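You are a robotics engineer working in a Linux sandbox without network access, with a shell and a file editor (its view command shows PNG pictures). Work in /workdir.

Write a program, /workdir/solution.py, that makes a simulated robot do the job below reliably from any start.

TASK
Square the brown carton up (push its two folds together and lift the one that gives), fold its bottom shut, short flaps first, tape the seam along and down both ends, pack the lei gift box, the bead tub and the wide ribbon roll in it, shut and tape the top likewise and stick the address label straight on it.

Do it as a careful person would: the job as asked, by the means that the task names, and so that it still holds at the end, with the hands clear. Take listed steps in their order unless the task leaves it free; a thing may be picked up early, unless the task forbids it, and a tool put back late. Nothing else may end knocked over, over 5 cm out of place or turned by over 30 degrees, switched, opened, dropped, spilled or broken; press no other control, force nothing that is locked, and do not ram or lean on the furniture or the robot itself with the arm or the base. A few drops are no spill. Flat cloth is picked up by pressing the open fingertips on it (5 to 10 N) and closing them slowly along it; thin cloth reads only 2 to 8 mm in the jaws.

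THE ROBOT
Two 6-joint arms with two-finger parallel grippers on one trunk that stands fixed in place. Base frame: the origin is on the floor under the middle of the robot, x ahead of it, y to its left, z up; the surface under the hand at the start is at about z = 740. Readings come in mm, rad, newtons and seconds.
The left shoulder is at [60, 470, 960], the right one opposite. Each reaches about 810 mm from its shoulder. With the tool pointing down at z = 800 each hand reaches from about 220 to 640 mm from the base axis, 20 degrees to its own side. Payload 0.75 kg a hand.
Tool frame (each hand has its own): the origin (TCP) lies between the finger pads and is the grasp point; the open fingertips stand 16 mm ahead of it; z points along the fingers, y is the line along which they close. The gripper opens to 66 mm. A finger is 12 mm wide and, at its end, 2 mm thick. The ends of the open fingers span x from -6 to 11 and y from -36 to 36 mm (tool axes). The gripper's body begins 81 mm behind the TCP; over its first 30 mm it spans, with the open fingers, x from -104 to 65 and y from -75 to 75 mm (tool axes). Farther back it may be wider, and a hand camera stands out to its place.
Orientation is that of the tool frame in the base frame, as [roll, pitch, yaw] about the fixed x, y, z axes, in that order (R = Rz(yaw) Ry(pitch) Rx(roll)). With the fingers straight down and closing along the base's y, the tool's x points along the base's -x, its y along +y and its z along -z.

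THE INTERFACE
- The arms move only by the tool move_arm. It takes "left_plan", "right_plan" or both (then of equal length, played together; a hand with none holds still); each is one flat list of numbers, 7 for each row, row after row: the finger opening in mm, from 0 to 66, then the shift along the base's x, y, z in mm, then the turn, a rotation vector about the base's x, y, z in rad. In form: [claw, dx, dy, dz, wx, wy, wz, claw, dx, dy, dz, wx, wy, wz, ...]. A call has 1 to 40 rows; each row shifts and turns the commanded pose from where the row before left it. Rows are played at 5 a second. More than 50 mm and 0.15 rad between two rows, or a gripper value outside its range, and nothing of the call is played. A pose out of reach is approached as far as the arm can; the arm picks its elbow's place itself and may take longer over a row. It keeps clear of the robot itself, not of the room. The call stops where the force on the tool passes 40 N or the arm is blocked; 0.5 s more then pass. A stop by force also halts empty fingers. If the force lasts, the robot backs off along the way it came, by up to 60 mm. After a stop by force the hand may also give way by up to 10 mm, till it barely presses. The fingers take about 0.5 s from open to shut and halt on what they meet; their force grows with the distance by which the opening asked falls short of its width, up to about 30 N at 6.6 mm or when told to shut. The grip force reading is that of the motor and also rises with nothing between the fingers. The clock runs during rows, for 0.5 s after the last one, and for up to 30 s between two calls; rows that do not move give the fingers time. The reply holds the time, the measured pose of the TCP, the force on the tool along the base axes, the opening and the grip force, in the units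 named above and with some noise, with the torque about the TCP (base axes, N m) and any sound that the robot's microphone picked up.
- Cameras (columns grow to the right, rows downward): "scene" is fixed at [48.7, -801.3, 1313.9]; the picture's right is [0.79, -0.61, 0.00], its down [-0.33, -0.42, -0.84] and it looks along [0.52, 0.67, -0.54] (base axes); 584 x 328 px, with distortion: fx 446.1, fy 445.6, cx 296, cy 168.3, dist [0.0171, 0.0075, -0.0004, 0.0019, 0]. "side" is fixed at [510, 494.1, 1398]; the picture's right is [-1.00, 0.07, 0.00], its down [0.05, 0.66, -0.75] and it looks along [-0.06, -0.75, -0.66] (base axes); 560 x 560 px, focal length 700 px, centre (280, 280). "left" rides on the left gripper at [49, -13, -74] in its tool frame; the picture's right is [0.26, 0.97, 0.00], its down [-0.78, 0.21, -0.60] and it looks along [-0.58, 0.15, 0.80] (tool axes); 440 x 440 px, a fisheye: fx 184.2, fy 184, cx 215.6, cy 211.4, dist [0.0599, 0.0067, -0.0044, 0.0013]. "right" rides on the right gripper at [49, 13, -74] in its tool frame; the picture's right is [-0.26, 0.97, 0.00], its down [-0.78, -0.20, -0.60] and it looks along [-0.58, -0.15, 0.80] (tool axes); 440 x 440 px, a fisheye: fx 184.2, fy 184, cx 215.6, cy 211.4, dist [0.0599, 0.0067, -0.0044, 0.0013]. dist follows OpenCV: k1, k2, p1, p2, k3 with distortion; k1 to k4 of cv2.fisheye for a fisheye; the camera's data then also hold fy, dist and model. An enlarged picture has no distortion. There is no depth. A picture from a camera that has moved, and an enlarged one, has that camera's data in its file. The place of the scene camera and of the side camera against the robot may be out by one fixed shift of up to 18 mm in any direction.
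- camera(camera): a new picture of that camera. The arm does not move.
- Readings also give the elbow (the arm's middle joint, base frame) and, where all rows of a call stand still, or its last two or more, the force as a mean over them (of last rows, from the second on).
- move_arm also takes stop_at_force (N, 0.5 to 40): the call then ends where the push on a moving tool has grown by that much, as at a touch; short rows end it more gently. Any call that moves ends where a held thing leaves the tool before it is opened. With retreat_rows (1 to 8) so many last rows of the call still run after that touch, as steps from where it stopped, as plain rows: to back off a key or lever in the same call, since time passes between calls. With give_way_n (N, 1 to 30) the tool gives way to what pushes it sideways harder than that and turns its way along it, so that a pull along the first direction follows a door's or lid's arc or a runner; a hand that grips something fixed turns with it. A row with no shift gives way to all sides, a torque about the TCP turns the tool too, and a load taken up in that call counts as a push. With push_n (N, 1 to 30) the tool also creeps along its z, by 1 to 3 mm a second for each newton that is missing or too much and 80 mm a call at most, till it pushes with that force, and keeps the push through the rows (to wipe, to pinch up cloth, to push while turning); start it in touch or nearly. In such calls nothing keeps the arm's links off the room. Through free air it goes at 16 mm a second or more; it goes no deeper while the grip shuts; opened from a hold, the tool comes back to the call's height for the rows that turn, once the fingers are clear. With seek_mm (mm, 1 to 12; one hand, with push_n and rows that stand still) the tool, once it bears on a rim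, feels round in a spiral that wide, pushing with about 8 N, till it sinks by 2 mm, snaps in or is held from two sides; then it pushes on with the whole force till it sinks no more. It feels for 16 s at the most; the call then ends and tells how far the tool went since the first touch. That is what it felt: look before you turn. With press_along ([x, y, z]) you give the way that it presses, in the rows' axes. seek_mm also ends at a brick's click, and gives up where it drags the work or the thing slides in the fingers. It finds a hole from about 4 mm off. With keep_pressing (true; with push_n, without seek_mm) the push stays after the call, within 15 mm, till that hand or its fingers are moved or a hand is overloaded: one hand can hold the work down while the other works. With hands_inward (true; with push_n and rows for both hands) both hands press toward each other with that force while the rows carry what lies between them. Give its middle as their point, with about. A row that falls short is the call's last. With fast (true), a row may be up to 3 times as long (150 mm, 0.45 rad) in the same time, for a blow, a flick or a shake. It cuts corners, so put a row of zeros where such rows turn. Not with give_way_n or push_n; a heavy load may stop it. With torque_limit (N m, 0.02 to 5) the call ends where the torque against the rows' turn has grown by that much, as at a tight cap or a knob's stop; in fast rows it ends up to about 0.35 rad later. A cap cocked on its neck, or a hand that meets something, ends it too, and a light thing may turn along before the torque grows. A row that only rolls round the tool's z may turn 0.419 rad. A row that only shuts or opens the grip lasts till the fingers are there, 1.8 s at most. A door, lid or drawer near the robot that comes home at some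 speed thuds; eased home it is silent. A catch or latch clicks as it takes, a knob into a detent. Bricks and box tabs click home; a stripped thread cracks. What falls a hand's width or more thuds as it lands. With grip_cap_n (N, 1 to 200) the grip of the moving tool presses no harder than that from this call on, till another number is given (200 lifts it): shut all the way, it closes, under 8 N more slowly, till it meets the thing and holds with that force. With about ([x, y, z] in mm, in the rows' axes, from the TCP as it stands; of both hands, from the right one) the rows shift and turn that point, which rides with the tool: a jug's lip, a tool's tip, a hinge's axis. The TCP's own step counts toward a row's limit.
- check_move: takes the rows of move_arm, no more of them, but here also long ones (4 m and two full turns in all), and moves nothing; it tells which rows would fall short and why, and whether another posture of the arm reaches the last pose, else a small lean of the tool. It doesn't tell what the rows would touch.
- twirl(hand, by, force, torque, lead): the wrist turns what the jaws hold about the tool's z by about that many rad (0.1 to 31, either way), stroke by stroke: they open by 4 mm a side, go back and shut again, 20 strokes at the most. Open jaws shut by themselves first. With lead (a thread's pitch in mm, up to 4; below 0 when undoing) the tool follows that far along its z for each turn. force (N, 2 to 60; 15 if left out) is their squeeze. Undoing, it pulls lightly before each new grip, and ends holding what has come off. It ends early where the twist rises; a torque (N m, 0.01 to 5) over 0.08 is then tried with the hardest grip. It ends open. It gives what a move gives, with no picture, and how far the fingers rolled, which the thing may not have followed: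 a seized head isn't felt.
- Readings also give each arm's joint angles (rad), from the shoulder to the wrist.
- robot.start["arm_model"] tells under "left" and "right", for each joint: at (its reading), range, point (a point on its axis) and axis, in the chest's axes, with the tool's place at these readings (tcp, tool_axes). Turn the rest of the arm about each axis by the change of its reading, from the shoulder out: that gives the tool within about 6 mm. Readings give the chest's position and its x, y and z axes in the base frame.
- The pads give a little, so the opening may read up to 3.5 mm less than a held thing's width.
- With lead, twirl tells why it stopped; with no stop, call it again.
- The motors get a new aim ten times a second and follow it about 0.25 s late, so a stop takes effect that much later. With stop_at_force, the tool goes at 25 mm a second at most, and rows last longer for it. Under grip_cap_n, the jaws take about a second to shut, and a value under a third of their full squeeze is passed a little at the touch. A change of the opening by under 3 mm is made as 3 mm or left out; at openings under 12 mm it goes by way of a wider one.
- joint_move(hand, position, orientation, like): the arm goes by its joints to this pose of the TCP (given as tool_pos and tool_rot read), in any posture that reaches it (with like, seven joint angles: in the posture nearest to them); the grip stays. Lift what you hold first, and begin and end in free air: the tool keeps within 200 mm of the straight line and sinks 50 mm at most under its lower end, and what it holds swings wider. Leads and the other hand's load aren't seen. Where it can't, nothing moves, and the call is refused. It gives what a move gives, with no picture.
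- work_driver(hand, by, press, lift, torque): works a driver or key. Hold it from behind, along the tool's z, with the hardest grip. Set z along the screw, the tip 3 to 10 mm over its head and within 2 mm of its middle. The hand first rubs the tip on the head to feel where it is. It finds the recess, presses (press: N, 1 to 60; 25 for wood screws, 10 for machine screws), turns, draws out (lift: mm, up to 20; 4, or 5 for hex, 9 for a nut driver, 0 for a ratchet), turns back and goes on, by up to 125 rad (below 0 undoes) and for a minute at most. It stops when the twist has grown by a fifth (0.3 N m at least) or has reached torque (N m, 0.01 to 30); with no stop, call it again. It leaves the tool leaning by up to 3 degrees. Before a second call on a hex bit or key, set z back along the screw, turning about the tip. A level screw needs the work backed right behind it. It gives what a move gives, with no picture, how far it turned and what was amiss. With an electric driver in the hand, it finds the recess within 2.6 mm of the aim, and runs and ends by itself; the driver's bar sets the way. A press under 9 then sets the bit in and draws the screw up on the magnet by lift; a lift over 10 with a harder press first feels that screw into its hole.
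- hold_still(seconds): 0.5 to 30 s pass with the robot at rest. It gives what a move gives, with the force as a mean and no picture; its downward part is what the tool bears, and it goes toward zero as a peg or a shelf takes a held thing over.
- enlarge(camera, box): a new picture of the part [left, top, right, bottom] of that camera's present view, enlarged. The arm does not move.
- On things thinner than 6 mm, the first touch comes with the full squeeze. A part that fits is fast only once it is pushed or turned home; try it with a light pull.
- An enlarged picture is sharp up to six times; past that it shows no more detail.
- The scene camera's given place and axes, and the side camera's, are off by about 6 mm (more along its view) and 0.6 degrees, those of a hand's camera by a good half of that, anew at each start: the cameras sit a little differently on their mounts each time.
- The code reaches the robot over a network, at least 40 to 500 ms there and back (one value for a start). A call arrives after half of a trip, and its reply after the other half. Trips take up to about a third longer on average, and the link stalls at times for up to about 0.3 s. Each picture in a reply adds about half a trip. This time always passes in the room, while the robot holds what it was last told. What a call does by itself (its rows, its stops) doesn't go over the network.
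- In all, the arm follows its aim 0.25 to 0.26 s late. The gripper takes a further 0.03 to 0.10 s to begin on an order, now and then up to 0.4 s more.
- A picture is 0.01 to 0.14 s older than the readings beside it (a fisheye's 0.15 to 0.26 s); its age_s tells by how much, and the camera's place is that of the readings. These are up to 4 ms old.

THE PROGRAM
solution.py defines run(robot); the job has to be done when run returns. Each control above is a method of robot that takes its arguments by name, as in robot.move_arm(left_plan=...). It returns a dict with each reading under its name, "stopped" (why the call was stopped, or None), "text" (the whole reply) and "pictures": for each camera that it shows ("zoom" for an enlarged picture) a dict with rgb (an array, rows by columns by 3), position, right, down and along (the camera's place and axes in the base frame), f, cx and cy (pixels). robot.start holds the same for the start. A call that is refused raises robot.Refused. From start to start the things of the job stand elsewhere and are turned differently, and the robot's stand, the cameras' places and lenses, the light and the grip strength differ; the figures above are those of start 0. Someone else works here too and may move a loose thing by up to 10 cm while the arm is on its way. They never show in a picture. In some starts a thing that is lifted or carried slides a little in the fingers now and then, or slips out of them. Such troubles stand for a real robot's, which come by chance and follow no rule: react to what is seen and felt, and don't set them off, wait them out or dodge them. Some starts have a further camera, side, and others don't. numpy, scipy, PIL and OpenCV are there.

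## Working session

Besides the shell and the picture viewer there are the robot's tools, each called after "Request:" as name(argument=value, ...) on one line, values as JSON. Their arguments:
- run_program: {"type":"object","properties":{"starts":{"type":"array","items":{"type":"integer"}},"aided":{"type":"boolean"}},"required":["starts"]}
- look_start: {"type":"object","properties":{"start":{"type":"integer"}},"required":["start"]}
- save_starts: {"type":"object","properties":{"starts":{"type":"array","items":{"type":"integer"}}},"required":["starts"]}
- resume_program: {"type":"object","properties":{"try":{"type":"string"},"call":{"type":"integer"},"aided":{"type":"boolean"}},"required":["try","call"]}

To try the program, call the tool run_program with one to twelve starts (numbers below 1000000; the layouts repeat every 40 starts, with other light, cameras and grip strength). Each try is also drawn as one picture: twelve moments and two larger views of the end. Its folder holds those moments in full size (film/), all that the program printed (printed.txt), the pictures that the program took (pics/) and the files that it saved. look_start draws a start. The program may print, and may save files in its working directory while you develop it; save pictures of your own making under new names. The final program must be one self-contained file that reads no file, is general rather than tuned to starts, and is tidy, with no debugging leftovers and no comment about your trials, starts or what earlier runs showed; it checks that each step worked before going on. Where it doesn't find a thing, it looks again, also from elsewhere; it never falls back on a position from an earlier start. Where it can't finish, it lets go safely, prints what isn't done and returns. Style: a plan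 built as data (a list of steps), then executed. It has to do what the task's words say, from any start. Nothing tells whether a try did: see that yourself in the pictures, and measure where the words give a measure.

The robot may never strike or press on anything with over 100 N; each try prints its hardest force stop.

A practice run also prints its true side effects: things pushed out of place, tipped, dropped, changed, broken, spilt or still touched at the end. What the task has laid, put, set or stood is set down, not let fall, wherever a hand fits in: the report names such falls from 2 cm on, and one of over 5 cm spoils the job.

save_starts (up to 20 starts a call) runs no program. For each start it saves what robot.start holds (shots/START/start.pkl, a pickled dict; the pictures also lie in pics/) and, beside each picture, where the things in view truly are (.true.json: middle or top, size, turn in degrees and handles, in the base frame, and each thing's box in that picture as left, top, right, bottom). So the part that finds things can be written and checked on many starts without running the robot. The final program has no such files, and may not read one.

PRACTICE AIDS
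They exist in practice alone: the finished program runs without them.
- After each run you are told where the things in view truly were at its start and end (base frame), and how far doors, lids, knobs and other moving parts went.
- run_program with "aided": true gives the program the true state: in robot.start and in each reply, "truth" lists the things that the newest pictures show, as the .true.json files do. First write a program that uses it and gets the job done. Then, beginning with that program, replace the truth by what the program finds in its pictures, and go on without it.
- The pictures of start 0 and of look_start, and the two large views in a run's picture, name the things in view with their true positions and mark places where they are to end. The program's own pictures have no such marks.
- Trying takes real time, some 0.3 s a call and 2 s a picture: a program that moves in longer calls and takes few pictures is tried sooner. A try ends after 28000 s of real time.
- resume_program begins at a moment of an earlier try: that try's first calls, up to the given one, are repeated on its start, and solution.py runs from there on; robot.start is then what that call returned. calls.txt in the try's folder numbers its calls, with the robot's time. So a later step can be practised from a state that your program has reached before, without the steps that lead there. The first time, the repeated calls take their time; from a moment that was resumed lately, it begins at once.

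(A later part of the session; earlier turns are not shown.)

```bash
cd /workdir && cat src/a_geom.py src/g_plan.py src/b_arm.py
```

```text
import numpy as np
from scipy.spatial.transform import Rotation

# ---------------------------------------------------------------- geometry

UP = np.array([0.0, 0.0, 1.0])


def vec(*values):
    return np.array(values, float)


def length(v):
    return np.linalg.norm(v, axis=-1)


def unit(v):
    return np.asarray(v, float) / length(v)[..., None]


def points(x, y, z):
    return np.stack(np.broadcast_arrays(x, y, z), -1).astype(float)


def rot(rotvec):
    return Rotation.from_rotvec(rotvec).as_matrix()


def rotvec(matrix):
    return Rotation.from_matrix(matrix).as_rotvec()


def axis_turn(degrees, i, j):
    angle = np.radians(degrees)
    R = np.zeros(np.shape(angle) + (3, 3)) + np.eye(3)
    R[..., i, i] = R[..., j, j] = np.cos(angle)
    R[..., j, i], R[..., i, j] = np.sin(angle), -np.sin(angle)
    return R


def rot_x(degrees):
    return axis_turn(degrees, 1, 2)


def rot_y(degrees):
    return axis_turn(degrees, 2, 0)


def rot_z(degrees):
    return axis_turn(degrees, 0, 1)


def lean(heading, tilt, roll=0):
    """Tool axes for fingers that lean from straight down toward a heading (degrees)."""
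    return rot_z(heading) @ rot_y(180 - tilt) @ rot_z(roll)


def aimed(along, closing):
    """Tool axes for fingers that point along one direction and close about along another."""
    z = unit(along)
    x = unit(np.cross(closing, z))
    return np.stack(np.broadcast_arrays(x, np.cross(z, x), z), -1)


def bearing(v):
    return np.degrees(np.arctan2(v[..., 1], v[..., 0]))


def wrap(degrees, period=360):
    return (degrees + period / 2) % period - period / 2


def grid(*ranges):
    """All combinations of the values, as one row for each range."""
    return np.array(np.meshgrid(*ranges, indexing="ij"), float).reshape(len(ranges), -1)


class Frame:
    """A rigid pose, or an array of them; calling it maps its own coordinates into the outer frame."""

    def __init__(self, p=(0, 0, 0), R=np.eye(3)):
        self.p, self.R = np.array(p, float), np.array(R, float)

    def __call__(self, *point):
        return self.p + self.way(*point)

    def way(self, *direction):
        direction = np.asarray(direction[0], float) if len(direction) == 1 else points(*direction)
        return direction @ self.R.T if self.R.ndim == 2 else (self.R @ direction[..., None])[..., 0]

    def __matmul__(self, other):
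        return Frame(self(other.p), self.R @ other.R)

    def inverse(self):
        back = Frame(R=np.swapaxes(self.R, -1, -2))
        return Frame(-back.way(self.p), back.R)

    def shifted(self, shift):
        return Frame(self.p + shift, self.R)

    def toward(self, other, part):
        turn = rot(part * rotvec(other.R @ self.R.T))
        return Frame(self.p + part * (other.p - self.p), turn @ self.R)

    @property
    def yaw(self):
        return bearing(self.R[..., 0])


def placed(own_point, at, R):
    """The pose with these axes that has its own point at a place."""
    return Frame(at - Frame(R=R).way(own_point), R)
from f_job import *

# ---------------------------------------------------------------- the plan

TRIES = 5
PLAN = [
    ("find the things", Job.survey),
    ("make room beside the carton", Job.clear_gun),
    ("square the carton up", Job.square),
    ("stand it bottom up", Job.stand_on_end),
    ("fold the bottom's short flaps", Job.fold_short_flaps),
    ("fold the bottom's far long flap", Job.fold_far_flap),
    ("fold the bottom's near long flap", Job.fold_near_flap),
    ("tape the bottom", Job.tape),
    ("turn the carton over", Job.turn_over),
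    ("bend the long flaps out of the way", Job.spread_flaps, -88),
    ("pack the lei gift box", Job.pack, "gift box"),
    ("pack the ribbon roll", Job.pack, "ribbon roll"),
    ("pack the bead tub", Job.pack, "bead tub"),
    ("fold the top's short flaps", Job.fold_short_flaps),
    ("fold the top's far long flap", Job.fold_far_flap),
    ("fold the top's near long flap", Job.fold_near_flap),
    ("tape the top", Job.tape),
    ("take the label off its backing", Job.take_label),
    ("lay it on the carton", Job.lay_label),
    ("press it on", Job.press_label),
    ("put the tape gun back", Job.restore_gun),
    ("take the hands away", Job.park, *HANDS),
]


def attempt(job, name, action, *arguments):
    """Try a step till its checks pass; after a failure the hands let go and it begins with a new look."""
    failures = (Trouble, job.arms.robot.Refused)
    for failed in range(TRIES):
        try:
            if failed:
                job.recover()
            action(job, *arguments)
            return True
        except failures as trouble:
            note("trouble", trouble)
            print(f"{name}: {trouble}")
    for finish in (job.recover, partial(job.park, *HANDS)):
        with suppress(*failures):
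            finish()
    return False


def run(robot):
    job = Job(robot)
    for number, step in enumerate(PLAN):
        if not attempt(job, *step):
            print("Not done: " + "; ".join(name for name, *_ in PLAN[number:]))
            return
from a_geom import *
import re
from dataclasses import dataclass, field, replace

# ---------------------------------------------------------------- the arms

HANDS = ("left", "right")
OTHER = dict(zip(HANDS, HANDS[::-1]))
SHOULDER = {"left": vec(60, 470, 960), "right": vec(60, -470, 960)}
UPPER_ARM, FOREARM, HAND, CRANK = 305.85, 300.0, 199.7, 0.196
JOINT_RANGE = np.array([[-3.054, 3.054], [-1.815, 1.2217], [0.035, 3.107],
                        [-3.054, 3.054], [-1.8326, 2.199], [-3.054, 3.054]])
JOINT_SIGNS = {"left": vec(-1, 1, 1, -1, 1, -1), "right": np.ones(6)}
STIFFNESS = vec(65, 265, 227, 78, 90, 10.4) * 1e3   # N mm per rad
SAG = vec(0, 1.87, 2, 12, 10, 0) * 1e-6            # rad per N mm of the arm's own weight
FRICTION = vec(1, 3, 5.6, 4.6, 5, 4) * 1e-3         # rad that a moving joint trails by
LOAD_FRICTION = vec(0, 1.45, 0, 0, 0, 0) * 1e-6     # more of it, per N mm of weight


HOOK = [lambda *a: None]   # note(
def note(*a): return HOOK[0](*a)


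class Trouble(Exception):
    """A step did not come out as it should."""


def chain(hand, q):
    """The tool's pose, and each joint's place and axis."""
    d = np.moveaxis(np.degrees(q), -1, 0)
    waist = rot_z(d[0])
    elbow = SHOULDER[hand] + (waist @ rot_y(d[1] + np.degrees(CRANK)))[..., 2] * UPPER_ARM
    forearm = waist @ rot_y(d[1] + d[2]) @ rot_z(d[3])
    wrist = elbow + forearm[..., 2] * FOREARM
    R = forearm @ rot_y(d[4]) @ rot_z(d[5])
    places = np.broadcast_arrays(SHOULDER[hand], SHOULDER[hand], elbow, wrist, wrist, wrist)
    axes = np.broadcast_arrays(UP, waist[..., 1], waist[..., 1], forearm[..., 2], forearm[..., 1], R[..., 2])
    return Frame(wrist + R[..., 2] * HAND, R), np.array(places), np.array(axes)


def posture(hand, pose, flip=1):
    """The joint angles that give a tool pose, with the wrist bent one way or the other, and the reach left."""
    w = pose(0, 0, -HAND) - SHOULDER[hand]
    spare = UPPER_ARM + FOREARM - length(w)
    d = np.clip(length(w), 10, UPPER_ARM + FOREARM - 0.01)
    rise = np.arccos((UPPER_ARM ** 2 + d * d - FOREARM ** 2) / (2 * UPPER_ARM * d))
    bend = np.arccos((d * d - UPPER_ARM ** 2 - FOREARM ** 2) / (2 * UPPER_ARM * FOREARM))
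    q = [np.radians(bearing(w)), np.arctan2(length(w[..., :2]), w[..., 2]) - rise - CRANK, bend + CRANK]
    M = rot_y(-np.degrees(q[1] + q[2])) @ rot_z(-np.degrees(q[0])) @ pose.R
    q += [np.arctan2(flip * M[..., 1, 2], flip * M[..., 0, 2]), flip * np.arccos(np.clip(M[..., 2, 2], -1, 1)),
          np.arctan2(flip * M[..., 2, 1], -flip * M[..., 2, 0])]
    return np.stack(q, -1), spare


def torques(places, axes, point, force, joints=6):
    """Joint torques (N mm) of a force at a point that the first so many joints carry."""
    torque = np.einsum("i...j,i...j->...i", axes, np.cross(point - places, force))
    torque[..., joints:] = 0
    return torque


def own_weight(tool, places, axes):
    shoulder, _, elbow, wrist = places[:4]
    return (torques(places, axes, 0.3 * shoulder + 0.7 * elbow, -7.85 * UP, 2)
            + torques(places, axes, 0.4 * elbow + 0.6 * wrist, -7.26 * UP, 3)
            + torques(places, axes, tool(-10, 0, -120), -9.32 * UP))


@dataclass
class Aim:
    """Where a tool is to be, how far open, and with what force it is to push there."""
    pose: Frame = None
    grip: float = None
    push: np.ndarray = field(default_factory=lambda: np.zeros(3))
    carton: object = None   # the carton as it will be by then, where the move changes it
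    flip: int = 1           # the way that the wrist is bent
    q: np.ndarray = None    # the joint angles, where the arm is to go there by its joints


class Arm:
    """Turns aims into rows, making up for the soft joints' sag and friction."""

    camera_error = Frame()                  # how its camera sits, against how it is said to
    contact = vec(0, 0, 12)                 # where in the tool frame its pushes act
    load, load_at = 0.0, vec(0, 0, 0)       # the weight that it carries, and where
    cargo, holds = np.zeros((0, 4)), 0.0    # that thing as balls in the tool frame, and its width

    def __init__(self, hand, reading):
        self.hand = hand
        self.offset = np.zeros(6)   # true joint angles less their readings
        self.read(reading)
        self.restart(self.width, sagging=0.6)

    def empty(self):
        self.contact, self.load, self.cargo, self.holds = Arm.contact, Arm.load, Arm.cargo, Arm.holds

    def read(self, reading):
        get = lambda name: reading[f"{self.hand}_{name}"]
        self.reading = Frame(get("tool_pos"), Rotation.from_euler("xyz", get("tool_rot")).as_matrix())
        self.force = np.array(reading.get(f"{self.hand}_mean force") or get("force"), float)
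        self.width = get("width")
        self.joints = np.delete(get("joint angles"), 2) * JOINT_SIGNS[self.hand]

    @property
    def pose(self):
        """Where the tool truly is."""
        true, read = (chain(self.hand, q)[0] for q in (self.joints + self.offset, self.joints))
        return true @ read.inverse() @ self.reading

    def restart(self, grip, sagging=0.0):
        """Take the measured pose as the commanded one, as the robot does after a stop."""
        self.q = self.loaded = self.joints + self.offset
        self.aim = Aim(self.pose, min(grip, 66), flip=np.sign(self.q[4]))
        sag = sagging * SAG * own_weight(*chain(self.hand, self.q))
        self.command = chain(self.hand, self.joints - sag)[0] if sagging else self.reading
        self.slack = np.zeros(6)
        self.trim = np.zeros(6)

    def rebase(self):
        """Keep the command as it is, now that the offsets are known."""
        command = self.command
        self.restart(self.aim.grip)
        self.command = command

    def pushing(self, q, push):
        """The joint angles that are commanded to push with a force in a posture."""
        tool, places, axes = chain(self.hand, q)
        return q + torques(places, axes, tool(self.contact), push) / STIFFNESS

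    def order(self, aim):
        """The opening and the pose to command for an aim."""
        self.q, spare = posture(self.hand, aim.pose, aim.flip) if aim.q is None else (aim.q, 0)
        self.aim = replace(aim, flip=np.sign(self.q[4]), q=None)
        if spare < 0:
            raise Trouble(f"a place is out of the {self.hand} arm's reach")
        tool, places, axes = chain(self.hand, self.q)
        weight = own_weight(tool, places, axes)
        load = torques(places, axes, tool(self.load_at), self.load * UP)
        loaded = self.pushing(self.q, aim.push) + self.trim + load / STIFFNESS
        self.slack = np.clip(self.slack + (loaded - self.loaded) / 0.004, -1, 1)
        self.loaded = loaded
        friction = FRICTION + LOAD_FRICTION * np.abs(weight)
        self.motors = loaded - self.offset - SAG * weight + 0.9 * friction * self.slack
        return 0 if self.holds else aim.grip, chain(self.hand, self.motors)[0]

    def rows(self, orders):
        rows, self.sent = [], [self.command]
        for grip, pose in orders:
            shift, turn = pose.p - self.command.p, rotvec(pose.R @ self.command.R.T)
            shift *= min(1, 49.5 / (length(shift) + 1e-9))
            turn *= min(1, 0.149 / (length(turn) + 1e-9))
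            self.command = Frame(self.command.p + shift, rot(turn) @ self.command.R)
            self.sent.append(self.command)
            rows += [float(v) for v in (grip, *shift, *turn)]
        return rows

    def cut_short(self, row, missing):
        """Account for a call that ended so many mm before the end of a row."""
        before, after = self.sent[row - 1:row + 1]
        self.command = after.toward(before, min(missing / (length(after.p - before.p) + 1e-6), 1))
        self.rebase()


class Arms:
    """Both arms, moved together through lists of aims."""

    def __init__(self, robot):
        self.robot = robot
        self.arm = {hand: Arm(hand, robot.start) for hand in HANDS}

    def __getitem__(self, hand):
        return self.arm[hand]

    def move(self, speed=150, turn=35, wait=0, **paths):
        """Play left= and right= aims leg by leg, at so many mm and degrees a second."""
        paths = {h: list(p) if isinstance(p, list) else [p] for h, p in paths.items() if p}
        rows = {hand: [] for hand in paths}
        for leg in range(max(map(len, paths.values()))):
            legs, count = {}, 1
            for hand, path in paths.items():
                old = self[hand].aim
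                new = path[leg] if leg < len(path) else old
                new = Aim(new) if isinstance(new, Frame) else new
                new = replace(new, pose=new.pose or old.pose, grip=old.grip if new.grip is None else new.grip)
                angle = np.degrees(length(rotvec(new.pose.R @ old.pose.R.T)))
                seconds = max(length(new.pose.p - old.pose.p) / speed, angle / turn, length(new.push - old.push) / 20)
                legs[hand], count = (old, self[hand].q, new), max(count, int(np.ceil(5 * seconds - 0.05)))
            for hand, (old, q, new) in legs.items():
                for part in np.arange(1, count + 1) / count:
                    rows[hand].append(self[hand].order(Aim(
                        old.pose.toward(new.pose, part), new.grip, old.push + part * (new.push - old.push),
                        flip=old.flip, q=None if new.q is None else q + part * (new.q - q))))
        for hand in rows:
            rows[hand] += rows[hand][-1:] * wait
        self.play(rows)

    def play(self, orders, **options):
        """Send orders as rows. An empty hand that has only brushed past something goes on."""
        while any(orders.values()):
            reply = self.robot.move_arm(**options, **{f"{hand}_plan": self[hand].rows(some[:40])
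                                                      for hand, some in orders.items()})
            stop, short = reply["stopped"], {key.split()[0]: reply[key] for key in reply if "out of reach" in key}
            brushed = re.search(r"row (\d+) \((\w+) hand\): the held thing left", stop or "")
            brushed = brushed and not self[brushed[2]].holds and int(brushed[1])
            for hand, arm in self.arm.items():
                arm.read(reply)
                if stop and hand not in orders:
                    arm.command = arm.reading
                    self.robot.move_arm(**{f"{hand}_plan": arm.rows([arm.order(arm.aim)] * 2)})
                elif brushed:
                    arm.command = arm.reading
                elif stop:
                    arm.restart(orders[hand][0][0])
                elif short and hand in orders:
                    missing = re.search(r"short by ([\d.]+)", str(short.get(hand)))
                    arm.cut_short(int(re.search(r"\d+", str(short))[0]), float(missing[1]) if missing else 0)
            if (stop or short) and not brushed:
                raise Trouble(f"a move ended early: {stop or short}")
            orders = {hand: some[min(brushed, len(some) - 1) if brushed else 40:] for hand, some in orders.items()}

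    def swing(self, hand, aims):
        """Go a short way by the joints, as rows hardly can where the wrist is straight."""
        arm, before = self[hand], dict(vars(self[hand]))
        arm.command = arm.order(aims[-1])[1]
        try:
            reply = self.robot.joint_move(hand=hand, position=arm.command.p.tolist(),
                                          orientation=Rotation.from_matrix(arm.command.R).as_euler("xyz").tolist(),
                                          like=np.insert(arm.motors * JOINT_SIGNS[hand], 2, 0).tolist())
        except self.robot.Refused:
            note("refused", hand)
            vars(arm).update(before)
            return self.move(**{hand: aims}, speed=120, turn=20)
        for each in self.arm.values():
            each.read(reply)
        if reply["stopped"]:
            arm.restart(arm.aim.grip)
            raise Trouble("a move ended early: " + reply["stopped"])

    def check_posture(self, hand):
        arm = self[hand]
        if np.abs(arm.joints + arm.offset - arm.q).max() > 0.3:
            arm.rebase()
            raise Trouble(f"the {hand} arm has not come to its place")

    def rest(self, seconds):
        reply = self.robot.hold_still(seconds=seconds)
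        for arm in self.arm.values():
            arm.read(reply)

    def squeeze(self, hand, force=200):
        """Shut the fingers with no more than this force."""
        arm = self[hand]
        self.play({hand: [arm.order(replace(arm.aim, grip=0))] * 6}, grip_cap_n=force)
        return arm.width

    def settle(self, *hands, within=1.5, tries=2):
        """Trim the commands until the free-standing tools read as aimed."""
        for _ in range(tries):
            off = [h for h in hands if np.linalg.norm(self[h].pose.p - self[h].aim.pose.p) > within]
            if not off:
                return
            for hand in off:
                arm = self[hand]
                arm.trim += 0.8 * np.clip(arm.q - posture(hand, arm.pose, arm.aim.flip)[0], -0.03, 0.03)
            self.move(**{hand: self[hand].aim for hand in off})
```

```bash
cd /workdir && cat src/c_room.py src/d_sight.py
```

```text
from b_arm import *
from contextlib import contextmanager, suppress
from functools import cache
from scipy.spatial.distance import cdist

# ---------------------------------------------------------------- keeping clear

# The hand as balls (x, y, z, radius) in the tool frame; a finger's y counts from its tip's inner face.
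FINGER_BALLS = np.array([(x, y, z, r) for xs, y, z, r in [
    ((-1.5, 5.5), 1.2, 14.5, 1.5), ((-3, 6), 2.7, 8, 2.3), ((-5, 6), 4.5, 0, 3), ((-7, 6), 7.3, -10, 5),
    ((-8, 6), 10, -20, 7), ((-12, 12), 13, -35, 8.5), ((-17, 17), 16, -50, 10), ((-17, 17), 17, -68, 10)]
    for x in xs])
BODY_BALLS = np.array(
    [(x, y, -90, 12) for x in (-9, 9) for y in (-66, -46, 46, 66)]
    + [(x, y, -90, 12) for x in (-17, 17) for y in (-24, 0, 24)]
    + [(x, y, -117, 18) for x in (-28, -6) for y in (-12, 12)]
    + [(x, y, z, 13) for x in (-107, -76) for y in (-13, 13) for z in (-103, -126)]
    + [(50, 0, -85, 22), (-52, 0, -135, 15), (0, 0, -150, 30), (0, 0, -175, 30), (0, 0, -200, 32)], float)


def arm_balls(hand, q, width, cargo=np.zeros((0, 4)), grown=True):
    """The whole arm as balls, each grown by the room that it is to keep: none at the fingertips."""
    tool, (shoulder, _, elbow, wrist, _, _), _ = chain(hand, q)
    fingers = FINGER_BALLS + (0, width / 2, 0, 0)
    balls = np.vstack([fingers, fingers * (1, -1, 1, 1), BODY_BALLS])
    balls[:, 3] += grown * np.minimum(0.11 * (16 - balls[:, 2]) - 4, 12)
    balls = np.vstack([balls, cargo])
    links = np.concatenate([np.linspace(wrist, elbow, 9)[1:], np.linspace(elbow, shoulder, 8)[1:4]])
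    centres = np.concatenate([tool.p[..., None, :] + balls[:, :3] @ np.swapaxes(tool.R, -1, -2),
                              np.moveaxis(links, 0, -2)], -2)
    radii = np.r_[balls[:, 3], np.full(len(links), 46)]
    return np.concatenate([centres, np.broadcast_to(radii[:, None], centres[..., :1].shape)], -1)


@dataclass
class Block:
    """A box or an upright drum: the pose of its middle, and its size."""
    pose: Frame
    size: tuple
    round: bool = False

    def corners(self):
        return self.pose(grid((-1, 1), (-1, 1), (-1, 1)).T * self.size / 2)

    def distance(self, at):
        own = (at - self.pose.p) @ self.pose.R
        x, y, z = np.moveaxis(np.abs(own) - np.asarray(self.size) / 2, -1, 0)
        if self.round:
            x, y = length(own[..., :2]) - self.size[0] / 2, -np.inf
        outside = np.sqrt(np.maximum(x, 0) ** 2 + np.maximum(y, 0) ** 2 + np.maximum(z, 0) ** 2)
        return outside + np.minimum(np.maximum(np.maximum(x, y), z), 0)


def distances(balls, blocks, others=None):
    """How far each ball is from the nearest block or other ball."""
    flat = balls.reshape(-1, 4)
    nearest = np.min([block.distance(flat[:, :3]) for block in blocks], 0, initial=np.inf)
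    if others is not None:
        nearest = np.minimum(nearest, (cdist(flat[:, :3], others[:, :3]) - others[:, 3]).min(1) + 6)
    return (nearest - flat[:, 3]).reshape(balls.shape[:-1])


TABLE_Z = 740.0
PLATFORM = [Block(Frame((0, 0, 735)), (360, 1400, 200))] + [
    Block(Frame((60, y, 880)), (200, 180, 170)) for y in (470, -470)]

# ---------------------------------------------------------------- the carton

CARD, FLAP, SHUT = 3.2, 76.0, (90,) * 4
END, SIDE, TOP = 113.2, 78.2, 52.5            # the shut carton's outer faces, from its middle
WALLS = [(220.0, 101.0), (150.0, 94.0)] * 2   # length and height, in turn round the carton


@dataclass
class Carton:
    """The carton about its middle: x along the long walls, z along the folds between the walls."""
    pose: Frame
    angle: float = 90.0              # between the first wall and the second
    upper: tuple = (0, 0, 0, 0)      # how far each flap at the +z end is folded in
    lower: tuple = (0, 0, 0, 0)

    def wall(self, i):
        """The middle of a wall, with x along it and y into the carton."""
        turn = rot_z(180 * (i // 2) + self.angle * (i % 2))
        across = rot_z(180 * ((i + 1) // 2) + self.angle * ((i + 1) % 2))[:, 0] * WALLS[i - 1][0] / 2
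        return self.pose @ Frame(-across - turn[:, 1] * CARD / 2, turn)

    def flap(self, i, angle=None, end=1):
        """The middle of a flap's crease, with z toward its free edge and y out of its inner face."""
        if angle is None:
            angle = (self.upper if end > 0 else self.lower)[i]
        return self.wall(i) @ Frame((0, 0, end * WALLS[i][1] / 2), rot_y(90 - 90 * end) @ rot_x(-angle))

    def blocks(self):
        blocks = [Block(self.wall(i), (length, CARD, height)) for i, (length, height) in enumerate(WALLS)]
        for end in (1, -1):
            blocks += [Block(self.flap(i, end=end) @ Frame((0, 0, FLAP / 2)), (length - 6, CARD, FLAP))
                       for i, (length, _) in enumerate(WALLS)]
        return blocks

    def opened(self, angle):
        """The same carton opened to another angle, with its first wall where it is."""
        other = replace(self, angle=angle)
        return replace(other, pose=other.pose.shifted(self.wall(0).p - other.wall(0).p))

    def set_down(self, pose, height=0):
        """The same carton in another pose, raised or sunk till it stands so high above the table."""
        lowest = min(block.corners()[:, 2].min() for block in replace(self, pose=pose).blocks())
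        return replace(self, pose=pose.shifted((TABLE_Z + height - lowest) * UP))

    def renamed(self):
        """The same carton, with its axes turned so that its ends change names."""
        swap = lambda flaps: tuple(flaps[i] for i in (2, 1, 0, 3))
        return Carton(self.pose @ Frame(R=rot_x(180)), 180 - self.angle, swap(self.lower), swap(self.upper))


# ---------------------------------------------------------------- the tape gun
# Its axes, as it lies: x from the handle to the nose, y the way that the tape trails, z up.

GUN_GRIP, GUN_ROLL, ROLLER = vec(-43, -17, -4), vec(35.5, 8.5, -1), vec(141.5, -50.5, -1)
ROLLER_RADIUS, GUN_WEIGHT, HANDLE_WIDTH = 12.0, 3.0, 21.8
GUN_HELD = placed(GUN_GRIP, vec(8, 0, 2), rot_y(-49) @ np.diag([1, -1, -1]))   # about how it hangs in the tool frame
GUN_BALLS = np.array([(x, -17, 0, 22) for x in (-140, -115, -90, -65)]
                     + [(*(GUN_ROLL + rot_z(a)[:, 0] * 28), 34) for a in range(0, 360, 60)]
                     + [(x, y, -26, 12) for x in (-30, 0, 30, 60) for y in (-20, 15)]
                     + [(x, y - x / 2, -26, 12) for x in (80, 100, 120) for y in (14, 32)]
                     + [(*(ROLLER + (0, 0, z)), 5) for z in (-26, 22)])


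# ---------------------------------------------------------------- choosing postures and ways

PARKED = {"left": Aim(Frame((370, 330, 1000), lean(-20, 0)), 66), "right": Aim(Frame((370, -470, 1000), lean(20, 0)), 66)}


class Room:
    """What stands round the arms, and the choice of postures and ways that keep clear of it."""

    ENOUGH = vec(25, 12, 12, 12)   # spare reach (mm), wrist bend and joint travel (degrees), room (mm)
    SAFE, BARE = vec(-3, -5, -3, -5), vec(-7, -7, -6.5, -8)   # the least of these to plan on, and to make do with
    least = BARE
    strain, limit = 0, np.inf      # how awkward a plan is so far, and from where on it is given up

    def __init__(self, arms):
        self.arms = arms
        self.things = {"robot": PLATFORM, "table": [Block(Frame((600, 0, TABLE_Z - 20)), (800, 2000, 40))]}
        self.carton = None

    def blocks(self, carton=None, without=()):
        carton = carton or self.carton
        things = dict(self.things, carton=carton.blocks() if carton else [])
        return [block for name, blocks in things.items() if name not in without for block in blocks]

    def balls(self, hand, aim=None):
        arm = self.arms[hand]
        aim = aim or arm.aim
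        return arm_balls(hand, posture(hand, aim.pose, aim.flip)[0], max(aim.grip, arm.holds), arm.cargo)

    def strains(self, margins):
        return (np.maximum(1 - margins / self.ENOUGH, 0) ** 2).sum(-1) + 99 * (margins < self.least).any(-1)

    def allow(self, room, what):
        self.bear(self.strains(vec(99, 99, 99, room)), what)

    def bear(self, strain, what):
        self.strain += strain
        if strain >= 99 or self.strain >= self.limit:
            raise Trouble(f"the {what} has no room")

    @contextmanager
    def trying(self):
        """Try a part of a plan that has alternatives."""
        before = self.strain
        try:
            yield
        except Trouble:
            self.strain = before

    def choose(self, hand, path, options, cost=0, beside=None, without=(), flips=(1, -1), tips=-9):
        """Of the lists of aims path(*option), one for each column of options, the easiest to follow.

        With beside, the other hand follows those aims meanwhile; if it is empty, that hand is left out.
        The fingertips may touch things, unless tips gives the room for them to keep.
        """
        arm, other = self.arms[hand], OTHER[hand]
        flip = np.repeat(flips, options.shape[1])
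        cost = np.tile(np.broadcast_to(cost - np.min(cost), options.shape[1]), len(flips)) + 0.03 * (flip != arm.aim.flip)
        options, count = np.tile(options, len(flips)), len(flip)
        aims = path(*options)
        beside = [self.arms[other].aim] if beside is None else beside
        solved = [posture(hand, aim.pose.shifted(np.zeros((count, 3))), flip) for aim in aims]
        q, reach = np.array([q for q, _ in solved]), np.min([spare for _, spare in solved], 0) - 8
        low, high = JOINT_RANGE.T + arm.offset
        travel = np.degrees(np.minimum(q - low, high - q).min((0, 2))) - 7
        travel -= 99 * (np.abs(np.diff(q, axis=0)).max((0, 2), initial=0) > 2)
        margins = np.column_stack([reach, np.degrees(abs(q[..., 4]).min(0)) - 17, travel, np.full(count, 99)])

        @cache
        def around(i):
            """What is in the way of an aim, and the other arm as commanded, which the robot itself keeps clear of."""
            blocks = self.blocks(aims[i].carton, without)
            if not beside:
                return blocks, None, None
            aim = beside[min(i, len(beside) - 1)]
            commanded = self.arms[other].pushing(posture(other, aim.pose, aim.flip)[0], aim.push)
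            return blocks, self.balls(other, aim), arm_balls(other, commanded, aim.grip)

        unseen, strains = np.ones(count, bool), lambda: self.strains(margins) + cost
        spare = min(99, self.limit - self.strain)
        while unseen[best := strains().argmin()] and strains()[best] < (worst := strains()[~unseen].min(initial=spare)):
            some = np.flatnonzero(unseen)[np.argsort(strains()[unseen], kind="stable")[:64]]
            unseen[some] = False
            for i in np.arange(-1, len(aims) - 1) % len(aims):
                some = some[strains()[some] < worst]
                if len(some):
                    balls = arm_balls(hand, q[i, some], max(aims[i].grip, arm.holds), arm.cargo)
                    balls[..., 3] = np.maximum(balls[..., 3], tips)
                    room = distances(balls, *around(i)[:2])
                    room = np.where((balls[..., 3] < 6) & (room > 0), 99, room).min(1)
                    if beside and np.any(aims[i].push):
                        balls = arm_balls(hand, arm.pushing(q[i, some], aims[i].push), aims[i].grip)
                        room = np.minimum(room, distances(balls, [], around(i)[2]).min(1) - 6)
                    margins[some, 3] = np.minimum(margins[some, 3], room)
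        self.margins, self.chosen = margins[best], options[:, best]
        self.bear(strains()[best], f"{hand} arm")
        return [replace(aim, flip=flip[best]) for aim in path(*self.chosen)]

    def best_spot(self, plan, spots, cost, patience=45):
        """Of the columns of spots, one where plan(*spot) is easy for its cost: sought at random, and round the best."""
        scaled = spots.T / (np.ptp(spots, axis=1) + 1)
        untried = list(np.argsort(cost.argsort().argsort() * np.random.default_rng(0).random(len(cost)) ** 2))
        best, idle = None, 0
        while untried and (best is None or idle < patience):
            i = untried.pop(0 if best is None or idle % 3 else length(scaled[untried] - scaled[best]).argmin())
            self.strain, self.least, idle = 0, self.SAFE, idle + (cost[i] < self.limit)
            with suppress(Trouble):
                self.bear(cost[i], "carton")
                plan(*spots[:, i])
                best, idle, self.limit = i, 0, self.strain - 0.02
        self.limit, self.least = np.inf, self.BARE
        if best is None:
            raise Trouble("there is no free place on the table")
        return spots[:, best]

    def way(self, hand, aim, others):
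        """Postures that lead to an aim through free air: straight, or else up, round and down again."""
        arm, blocks, random = self.arms[hand], self.blocks(), np.random.default_rng(0)
        start, end = arm.q, posture(hand, aim.pose, aim.flip)[0]

        def room(q, wide=0):
            balls = arm_balls(hand, q, max(aim.grip, arm.holds), arm.cargo)
            balls[..., 3] = np.maximum(balls[..., 3], 10) + wide * (abs(q[..., 4:5]) < 0.25)
            return balls[..., :3], distances(balls, blocks, others)

        def clear(q, slope):
            """Parts that begin or end close to something have to draw away from it steadily."""
            places, left = room(q, 200 * slope)
            needed = [there - 2 + slope * length(places - place) for place, there in ends]
            return np.all(left >= np.minimum(10 if slope else 0, np.minimum(*needed)))

        def detour(spread):
            slants = random.normal(0, random.choice((0.25, 2 * spread)), (2, 3))
            rises = random.uniform(-50, 220, (2, 1)).clip(0, 700 * spread) * unit(UP + slants)
            up, down = (posture(hand, at.pose.shifted(rise), at.flip)[0] for at, rise in zip((arm.aim, aim), rises))
            between = up + random.random() * (down - up) + spread * random.normal((0, -0.7, 0, 0, 0, 0))
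            low = np.min([np.maximum(JOINT_RANGE[:, 0] + 0.15, (-2, -2, 0.5, -3, -3, -3)), start, end], 0)
            high = np.max([JOINT_RANGE[:, 1] - 0.15, start, end], 0)
            corners = np.clip([start, up, between, down, end], low, high)
            return corners, np.r_[0, np.cumsum(np.abs(np.diff(corners, axis=0) * (2, 2, 2, 1, 1, 1)).max(1) + 1e-6)]

        ends = room(start), room(end)
        for slope, spread in grid((0.15, 0.03, 0), (0, 0.1, 0.2, 0.2, 0.3, 0.3, 0.4, 0.4, 0.6, 0.6, 0.9)).T:
            for corners, along in sorted((detour(spread) for _ in range(40 if spread else 1)), key=lambda d: d[1][-1]):
                at = lambda parts: np.column_stack([np.interp(parts * along[-1], along, c) for c in corners.T])
                if all(clear(at(np.linspace(0, 1, n)[1:-1]), slope) for n in (10, int(along[-1] / 0.035) + 3)):
                    steps = np.r_[0.3, 0.7, np.ones(int(along[-1] / 0.11)), 0.7, 0.3]
                    return at(np.cumsum(steps) / steps.sum())
        raise Trouble(f"the {hand} arm finds no free way")

    def travel(self, **aims):
        """Bring the hands to their aims, together where their ways lie apart."""
        ways, sweeps = {}, {}
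        free = lambda hand: distances(self.balls(hand, aims[hand]), [], self.balls(OTHER[hand])).min()
        order = sorted(aims, key=free, reverse=True)
        if len(order) == 2 and free(order[0]) < 15:
            self.travel(**{order[1]: PARKED[order[1]]})
        for hand in order:
            arm, other = self.arms[hand], OTHER[hand]
            qs = self.way(hand, aims[hand], self.balls(other, aims[other] if other in ways else None))
            ways[hand] = [Aim(chain(hand, q)[0], aims[hand].grip, q=q) for q in qs]
            sweeps[hand] = arm_balls(hand, np.vstack([arm.q, qs[::-2]]), 66, arm.cargo).reshape(-1, 4)
        straight = {hand: [i for i, aim in enumerate(way) if abs(aim.q[4]) < 0.22] for hand, way in ways.items()}
        apart = len(ways) < 2 or distances(sweeps["left"], [], sweeps["right"]).min() > 5
        if ways and apart and not any(straight.values()):
            self.arms.move(**ways, speed=240, turn=42)
            return
        for hand, way in ways.items():
            done = 0
            for i in straight[hand] + [len(way)]:
                if i > done and i - 1 not in straight[hand]:
                    self.arms.move(**{hand: way[done:i]}, speed=240, turn=42)
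                    done = i
                if i < len(way) and (i + 1 not in straight[hand] or i % 6 == 0):
                    self.arms.swing(hand, way[min(done, i):i + 2])
                    done = i + 2
            self.arms.check_posture(hand)
from c_room import *
import cv2

# ---------------------------------------------------------------- the hand cameras


class View:
    """A hand camera's picture, with the posture that it was taken in."""

    def __init__(self, picture, arm):
        self.rgb, self.hand, self.joints = picture["rgb"], arm.hand, arm.joints
        self.focal, self.centre = vec(picture["f"], picture["fy"]), vec(picture["cx"], picture["cy"])
        self.lens = np.r_[picture["dist"][::-1], 1]
        axes = Rotation.from_matrix(np.column_stack([picture[name] for name in ("right", "down", "along")]))
        self.mount = chain(arm.hand, arm.joints)[0].inverse() @ Frame(picture["position"], axes.as_matrix())
        self.place(arm)

    def place(self, arm):
        self.pose = chain(arm.hand, self.joints + arm.offset)[0] @ self.mount @ arm.camera_error

    def pixels(self, at):
        own = (at - self.pose.p) @ self.pose.R
        off = length(own[..., :2]) + 1e-9
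        angle = np.minimum(np.arctan2(off, own[..., 2]), 2)
        return self.centre + self.focal * own[..., :2] * (angle * np.polyval(self.lens, angle ** 2) / off)[..., None]

    def rays(self, pixels):
        """The directions of pixels, in the camera's axes."""
        flat = (pixels - self.centre) / self.focal
        angle = off = length(flat)[..., None] + 1e-9
        for _ in range(10):
            angle = off / np.polyval(self.lens, angle ** 2)
        return np.concatenate([flat * np.sin(angle) / off, np.cos(angle)], -1)

    def sample(self, image, at):
        return cv2.remap(image, np.float32(self.pixels(at)), None, cv2.INTER_LINEAR)


def past_the_hand(views, hand):
    """The pixels of a camera that its own open hand does not hide."""
    brightest = np.percentile([view.rgb[..., 1] for view in views if view.hand == hand], 85, axis=0)
    return cv2.erode(np.uint8(brightest > 0.55 * np.percentile(brightest, 90)), np.ones((9, 9)))


def matched_rays(views):
    """For every detail that two views share: the views' numbers, and its direction in each."""
    sift, features, matches = cv2.SIFT_create(700, contrastThreshold=0.015, enable_precise_upscale=True), [], []
    clear = {hand: past_the_hand(views, hand) for hand in HANDS}
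    for i, view in enumerate(views):
        keys, looks = sift.detectAndCompute(cv2.cvtColor(view.rgb, cv2.COLOR_RGB2GRAY), clear[view.hand])
        if len(keys) < 8:
            continue
        rays, looks = view.rays(np.array([key.pt for key in keys])), np.sqrt(looks / looks.sum(1, keepdims=True))
        for j, other_rays, other_looks in features:
            unlike = 1 - looks @ other_looks.T
            nearest, (first, second) = unlike.argmin(1), np.partition(unlike, 1)[:, :2].T
            sure = (first < 0.64 * second) & (unlike.argmin(0)[nearest] == np.arange(len(nearest)))
            if sure.sum() >= 8:
                matches.append((np.full(sure.sum(), i), np.full(sure.sum(), j), rays[sure], other_rays[nearest[sure]]))
        features.append((i, rays, looks))
    if len(matches) < len(views):
        raise Trouble("the cameras show too few details")
    return [np.concatenate(column) for column in zip(*matches)]


def calibrate(arms, views):
    """Find the joints' offsets and the cameras' seats with which the rays to shared details meet."""
    first, second, first_rays, second_rays = matched_rays(views)
    likely = np.r_[np.full(6, 0.05), 3, 3, 7, np.full(3, 0.006)]
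    numbers = {hand: [i for i, view in enumerate(views) if view.hand == hand] for hand in HANDS}
    joints, mounts = np.array([view.joints for view in views]), [view.mount for view in views]

    def misses(guess):
        cameras = Frame([mount.p for mount in mounts], [mount.R for mount in mounts])
        for (hand, own), errors in zip(numbers.items(), guess.reshape(2, -1) * likely):
            arms[hand].offset, arms[hand].camera_error = errors[:6], Frame(errors[6:9], rot(errors[9:]))
            true = (chain(hand, joints[own] + errors[:6])[0] @ Frame(cameras.p[own], cameras.R[own])
                    @ arms[hand].camera_error)
            cameras.p[own], cameras.R[own] = true.p, true.R
        a, b = Frame(R=cameras.R[first]).way(first_rays), Frame(R=cameras.R[second]).way(second_rays)
        between = unit(cameras.p[second] - cameras.p[first] + 1e-6)
        planes = np.cross(between, a), np.cross(between, b)
        return (planes[0] * b).sum(1) / (length(np.hstack(planes)) + 1e-6)

    guess, pair = np.zeros(24), first * len(views) + second
    for scale in np.r_[np.geomspace(0.05, 0.002, 14), 0.002, 0.002]:
        miss = misses(guess)
        slopes = np.array([(misses(guess + 0.01 * step) - miss) / 0.01 for step in np.eye(24)])
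        weight = 1 / (1 + (miss / scale) ** 2) ** 2
        weight *= (np.bincount(pair, weight) / np.maximum(np.bincount(pair), 12))[pair] / scale ** 2
        guess -= np.linalg.solve((slopes * weight) @ slopes.T + np.eye(24), slopes @ (weight * miss) + guess)
    return np.sum(np.abs(misses(guess)) < 0.002)
```

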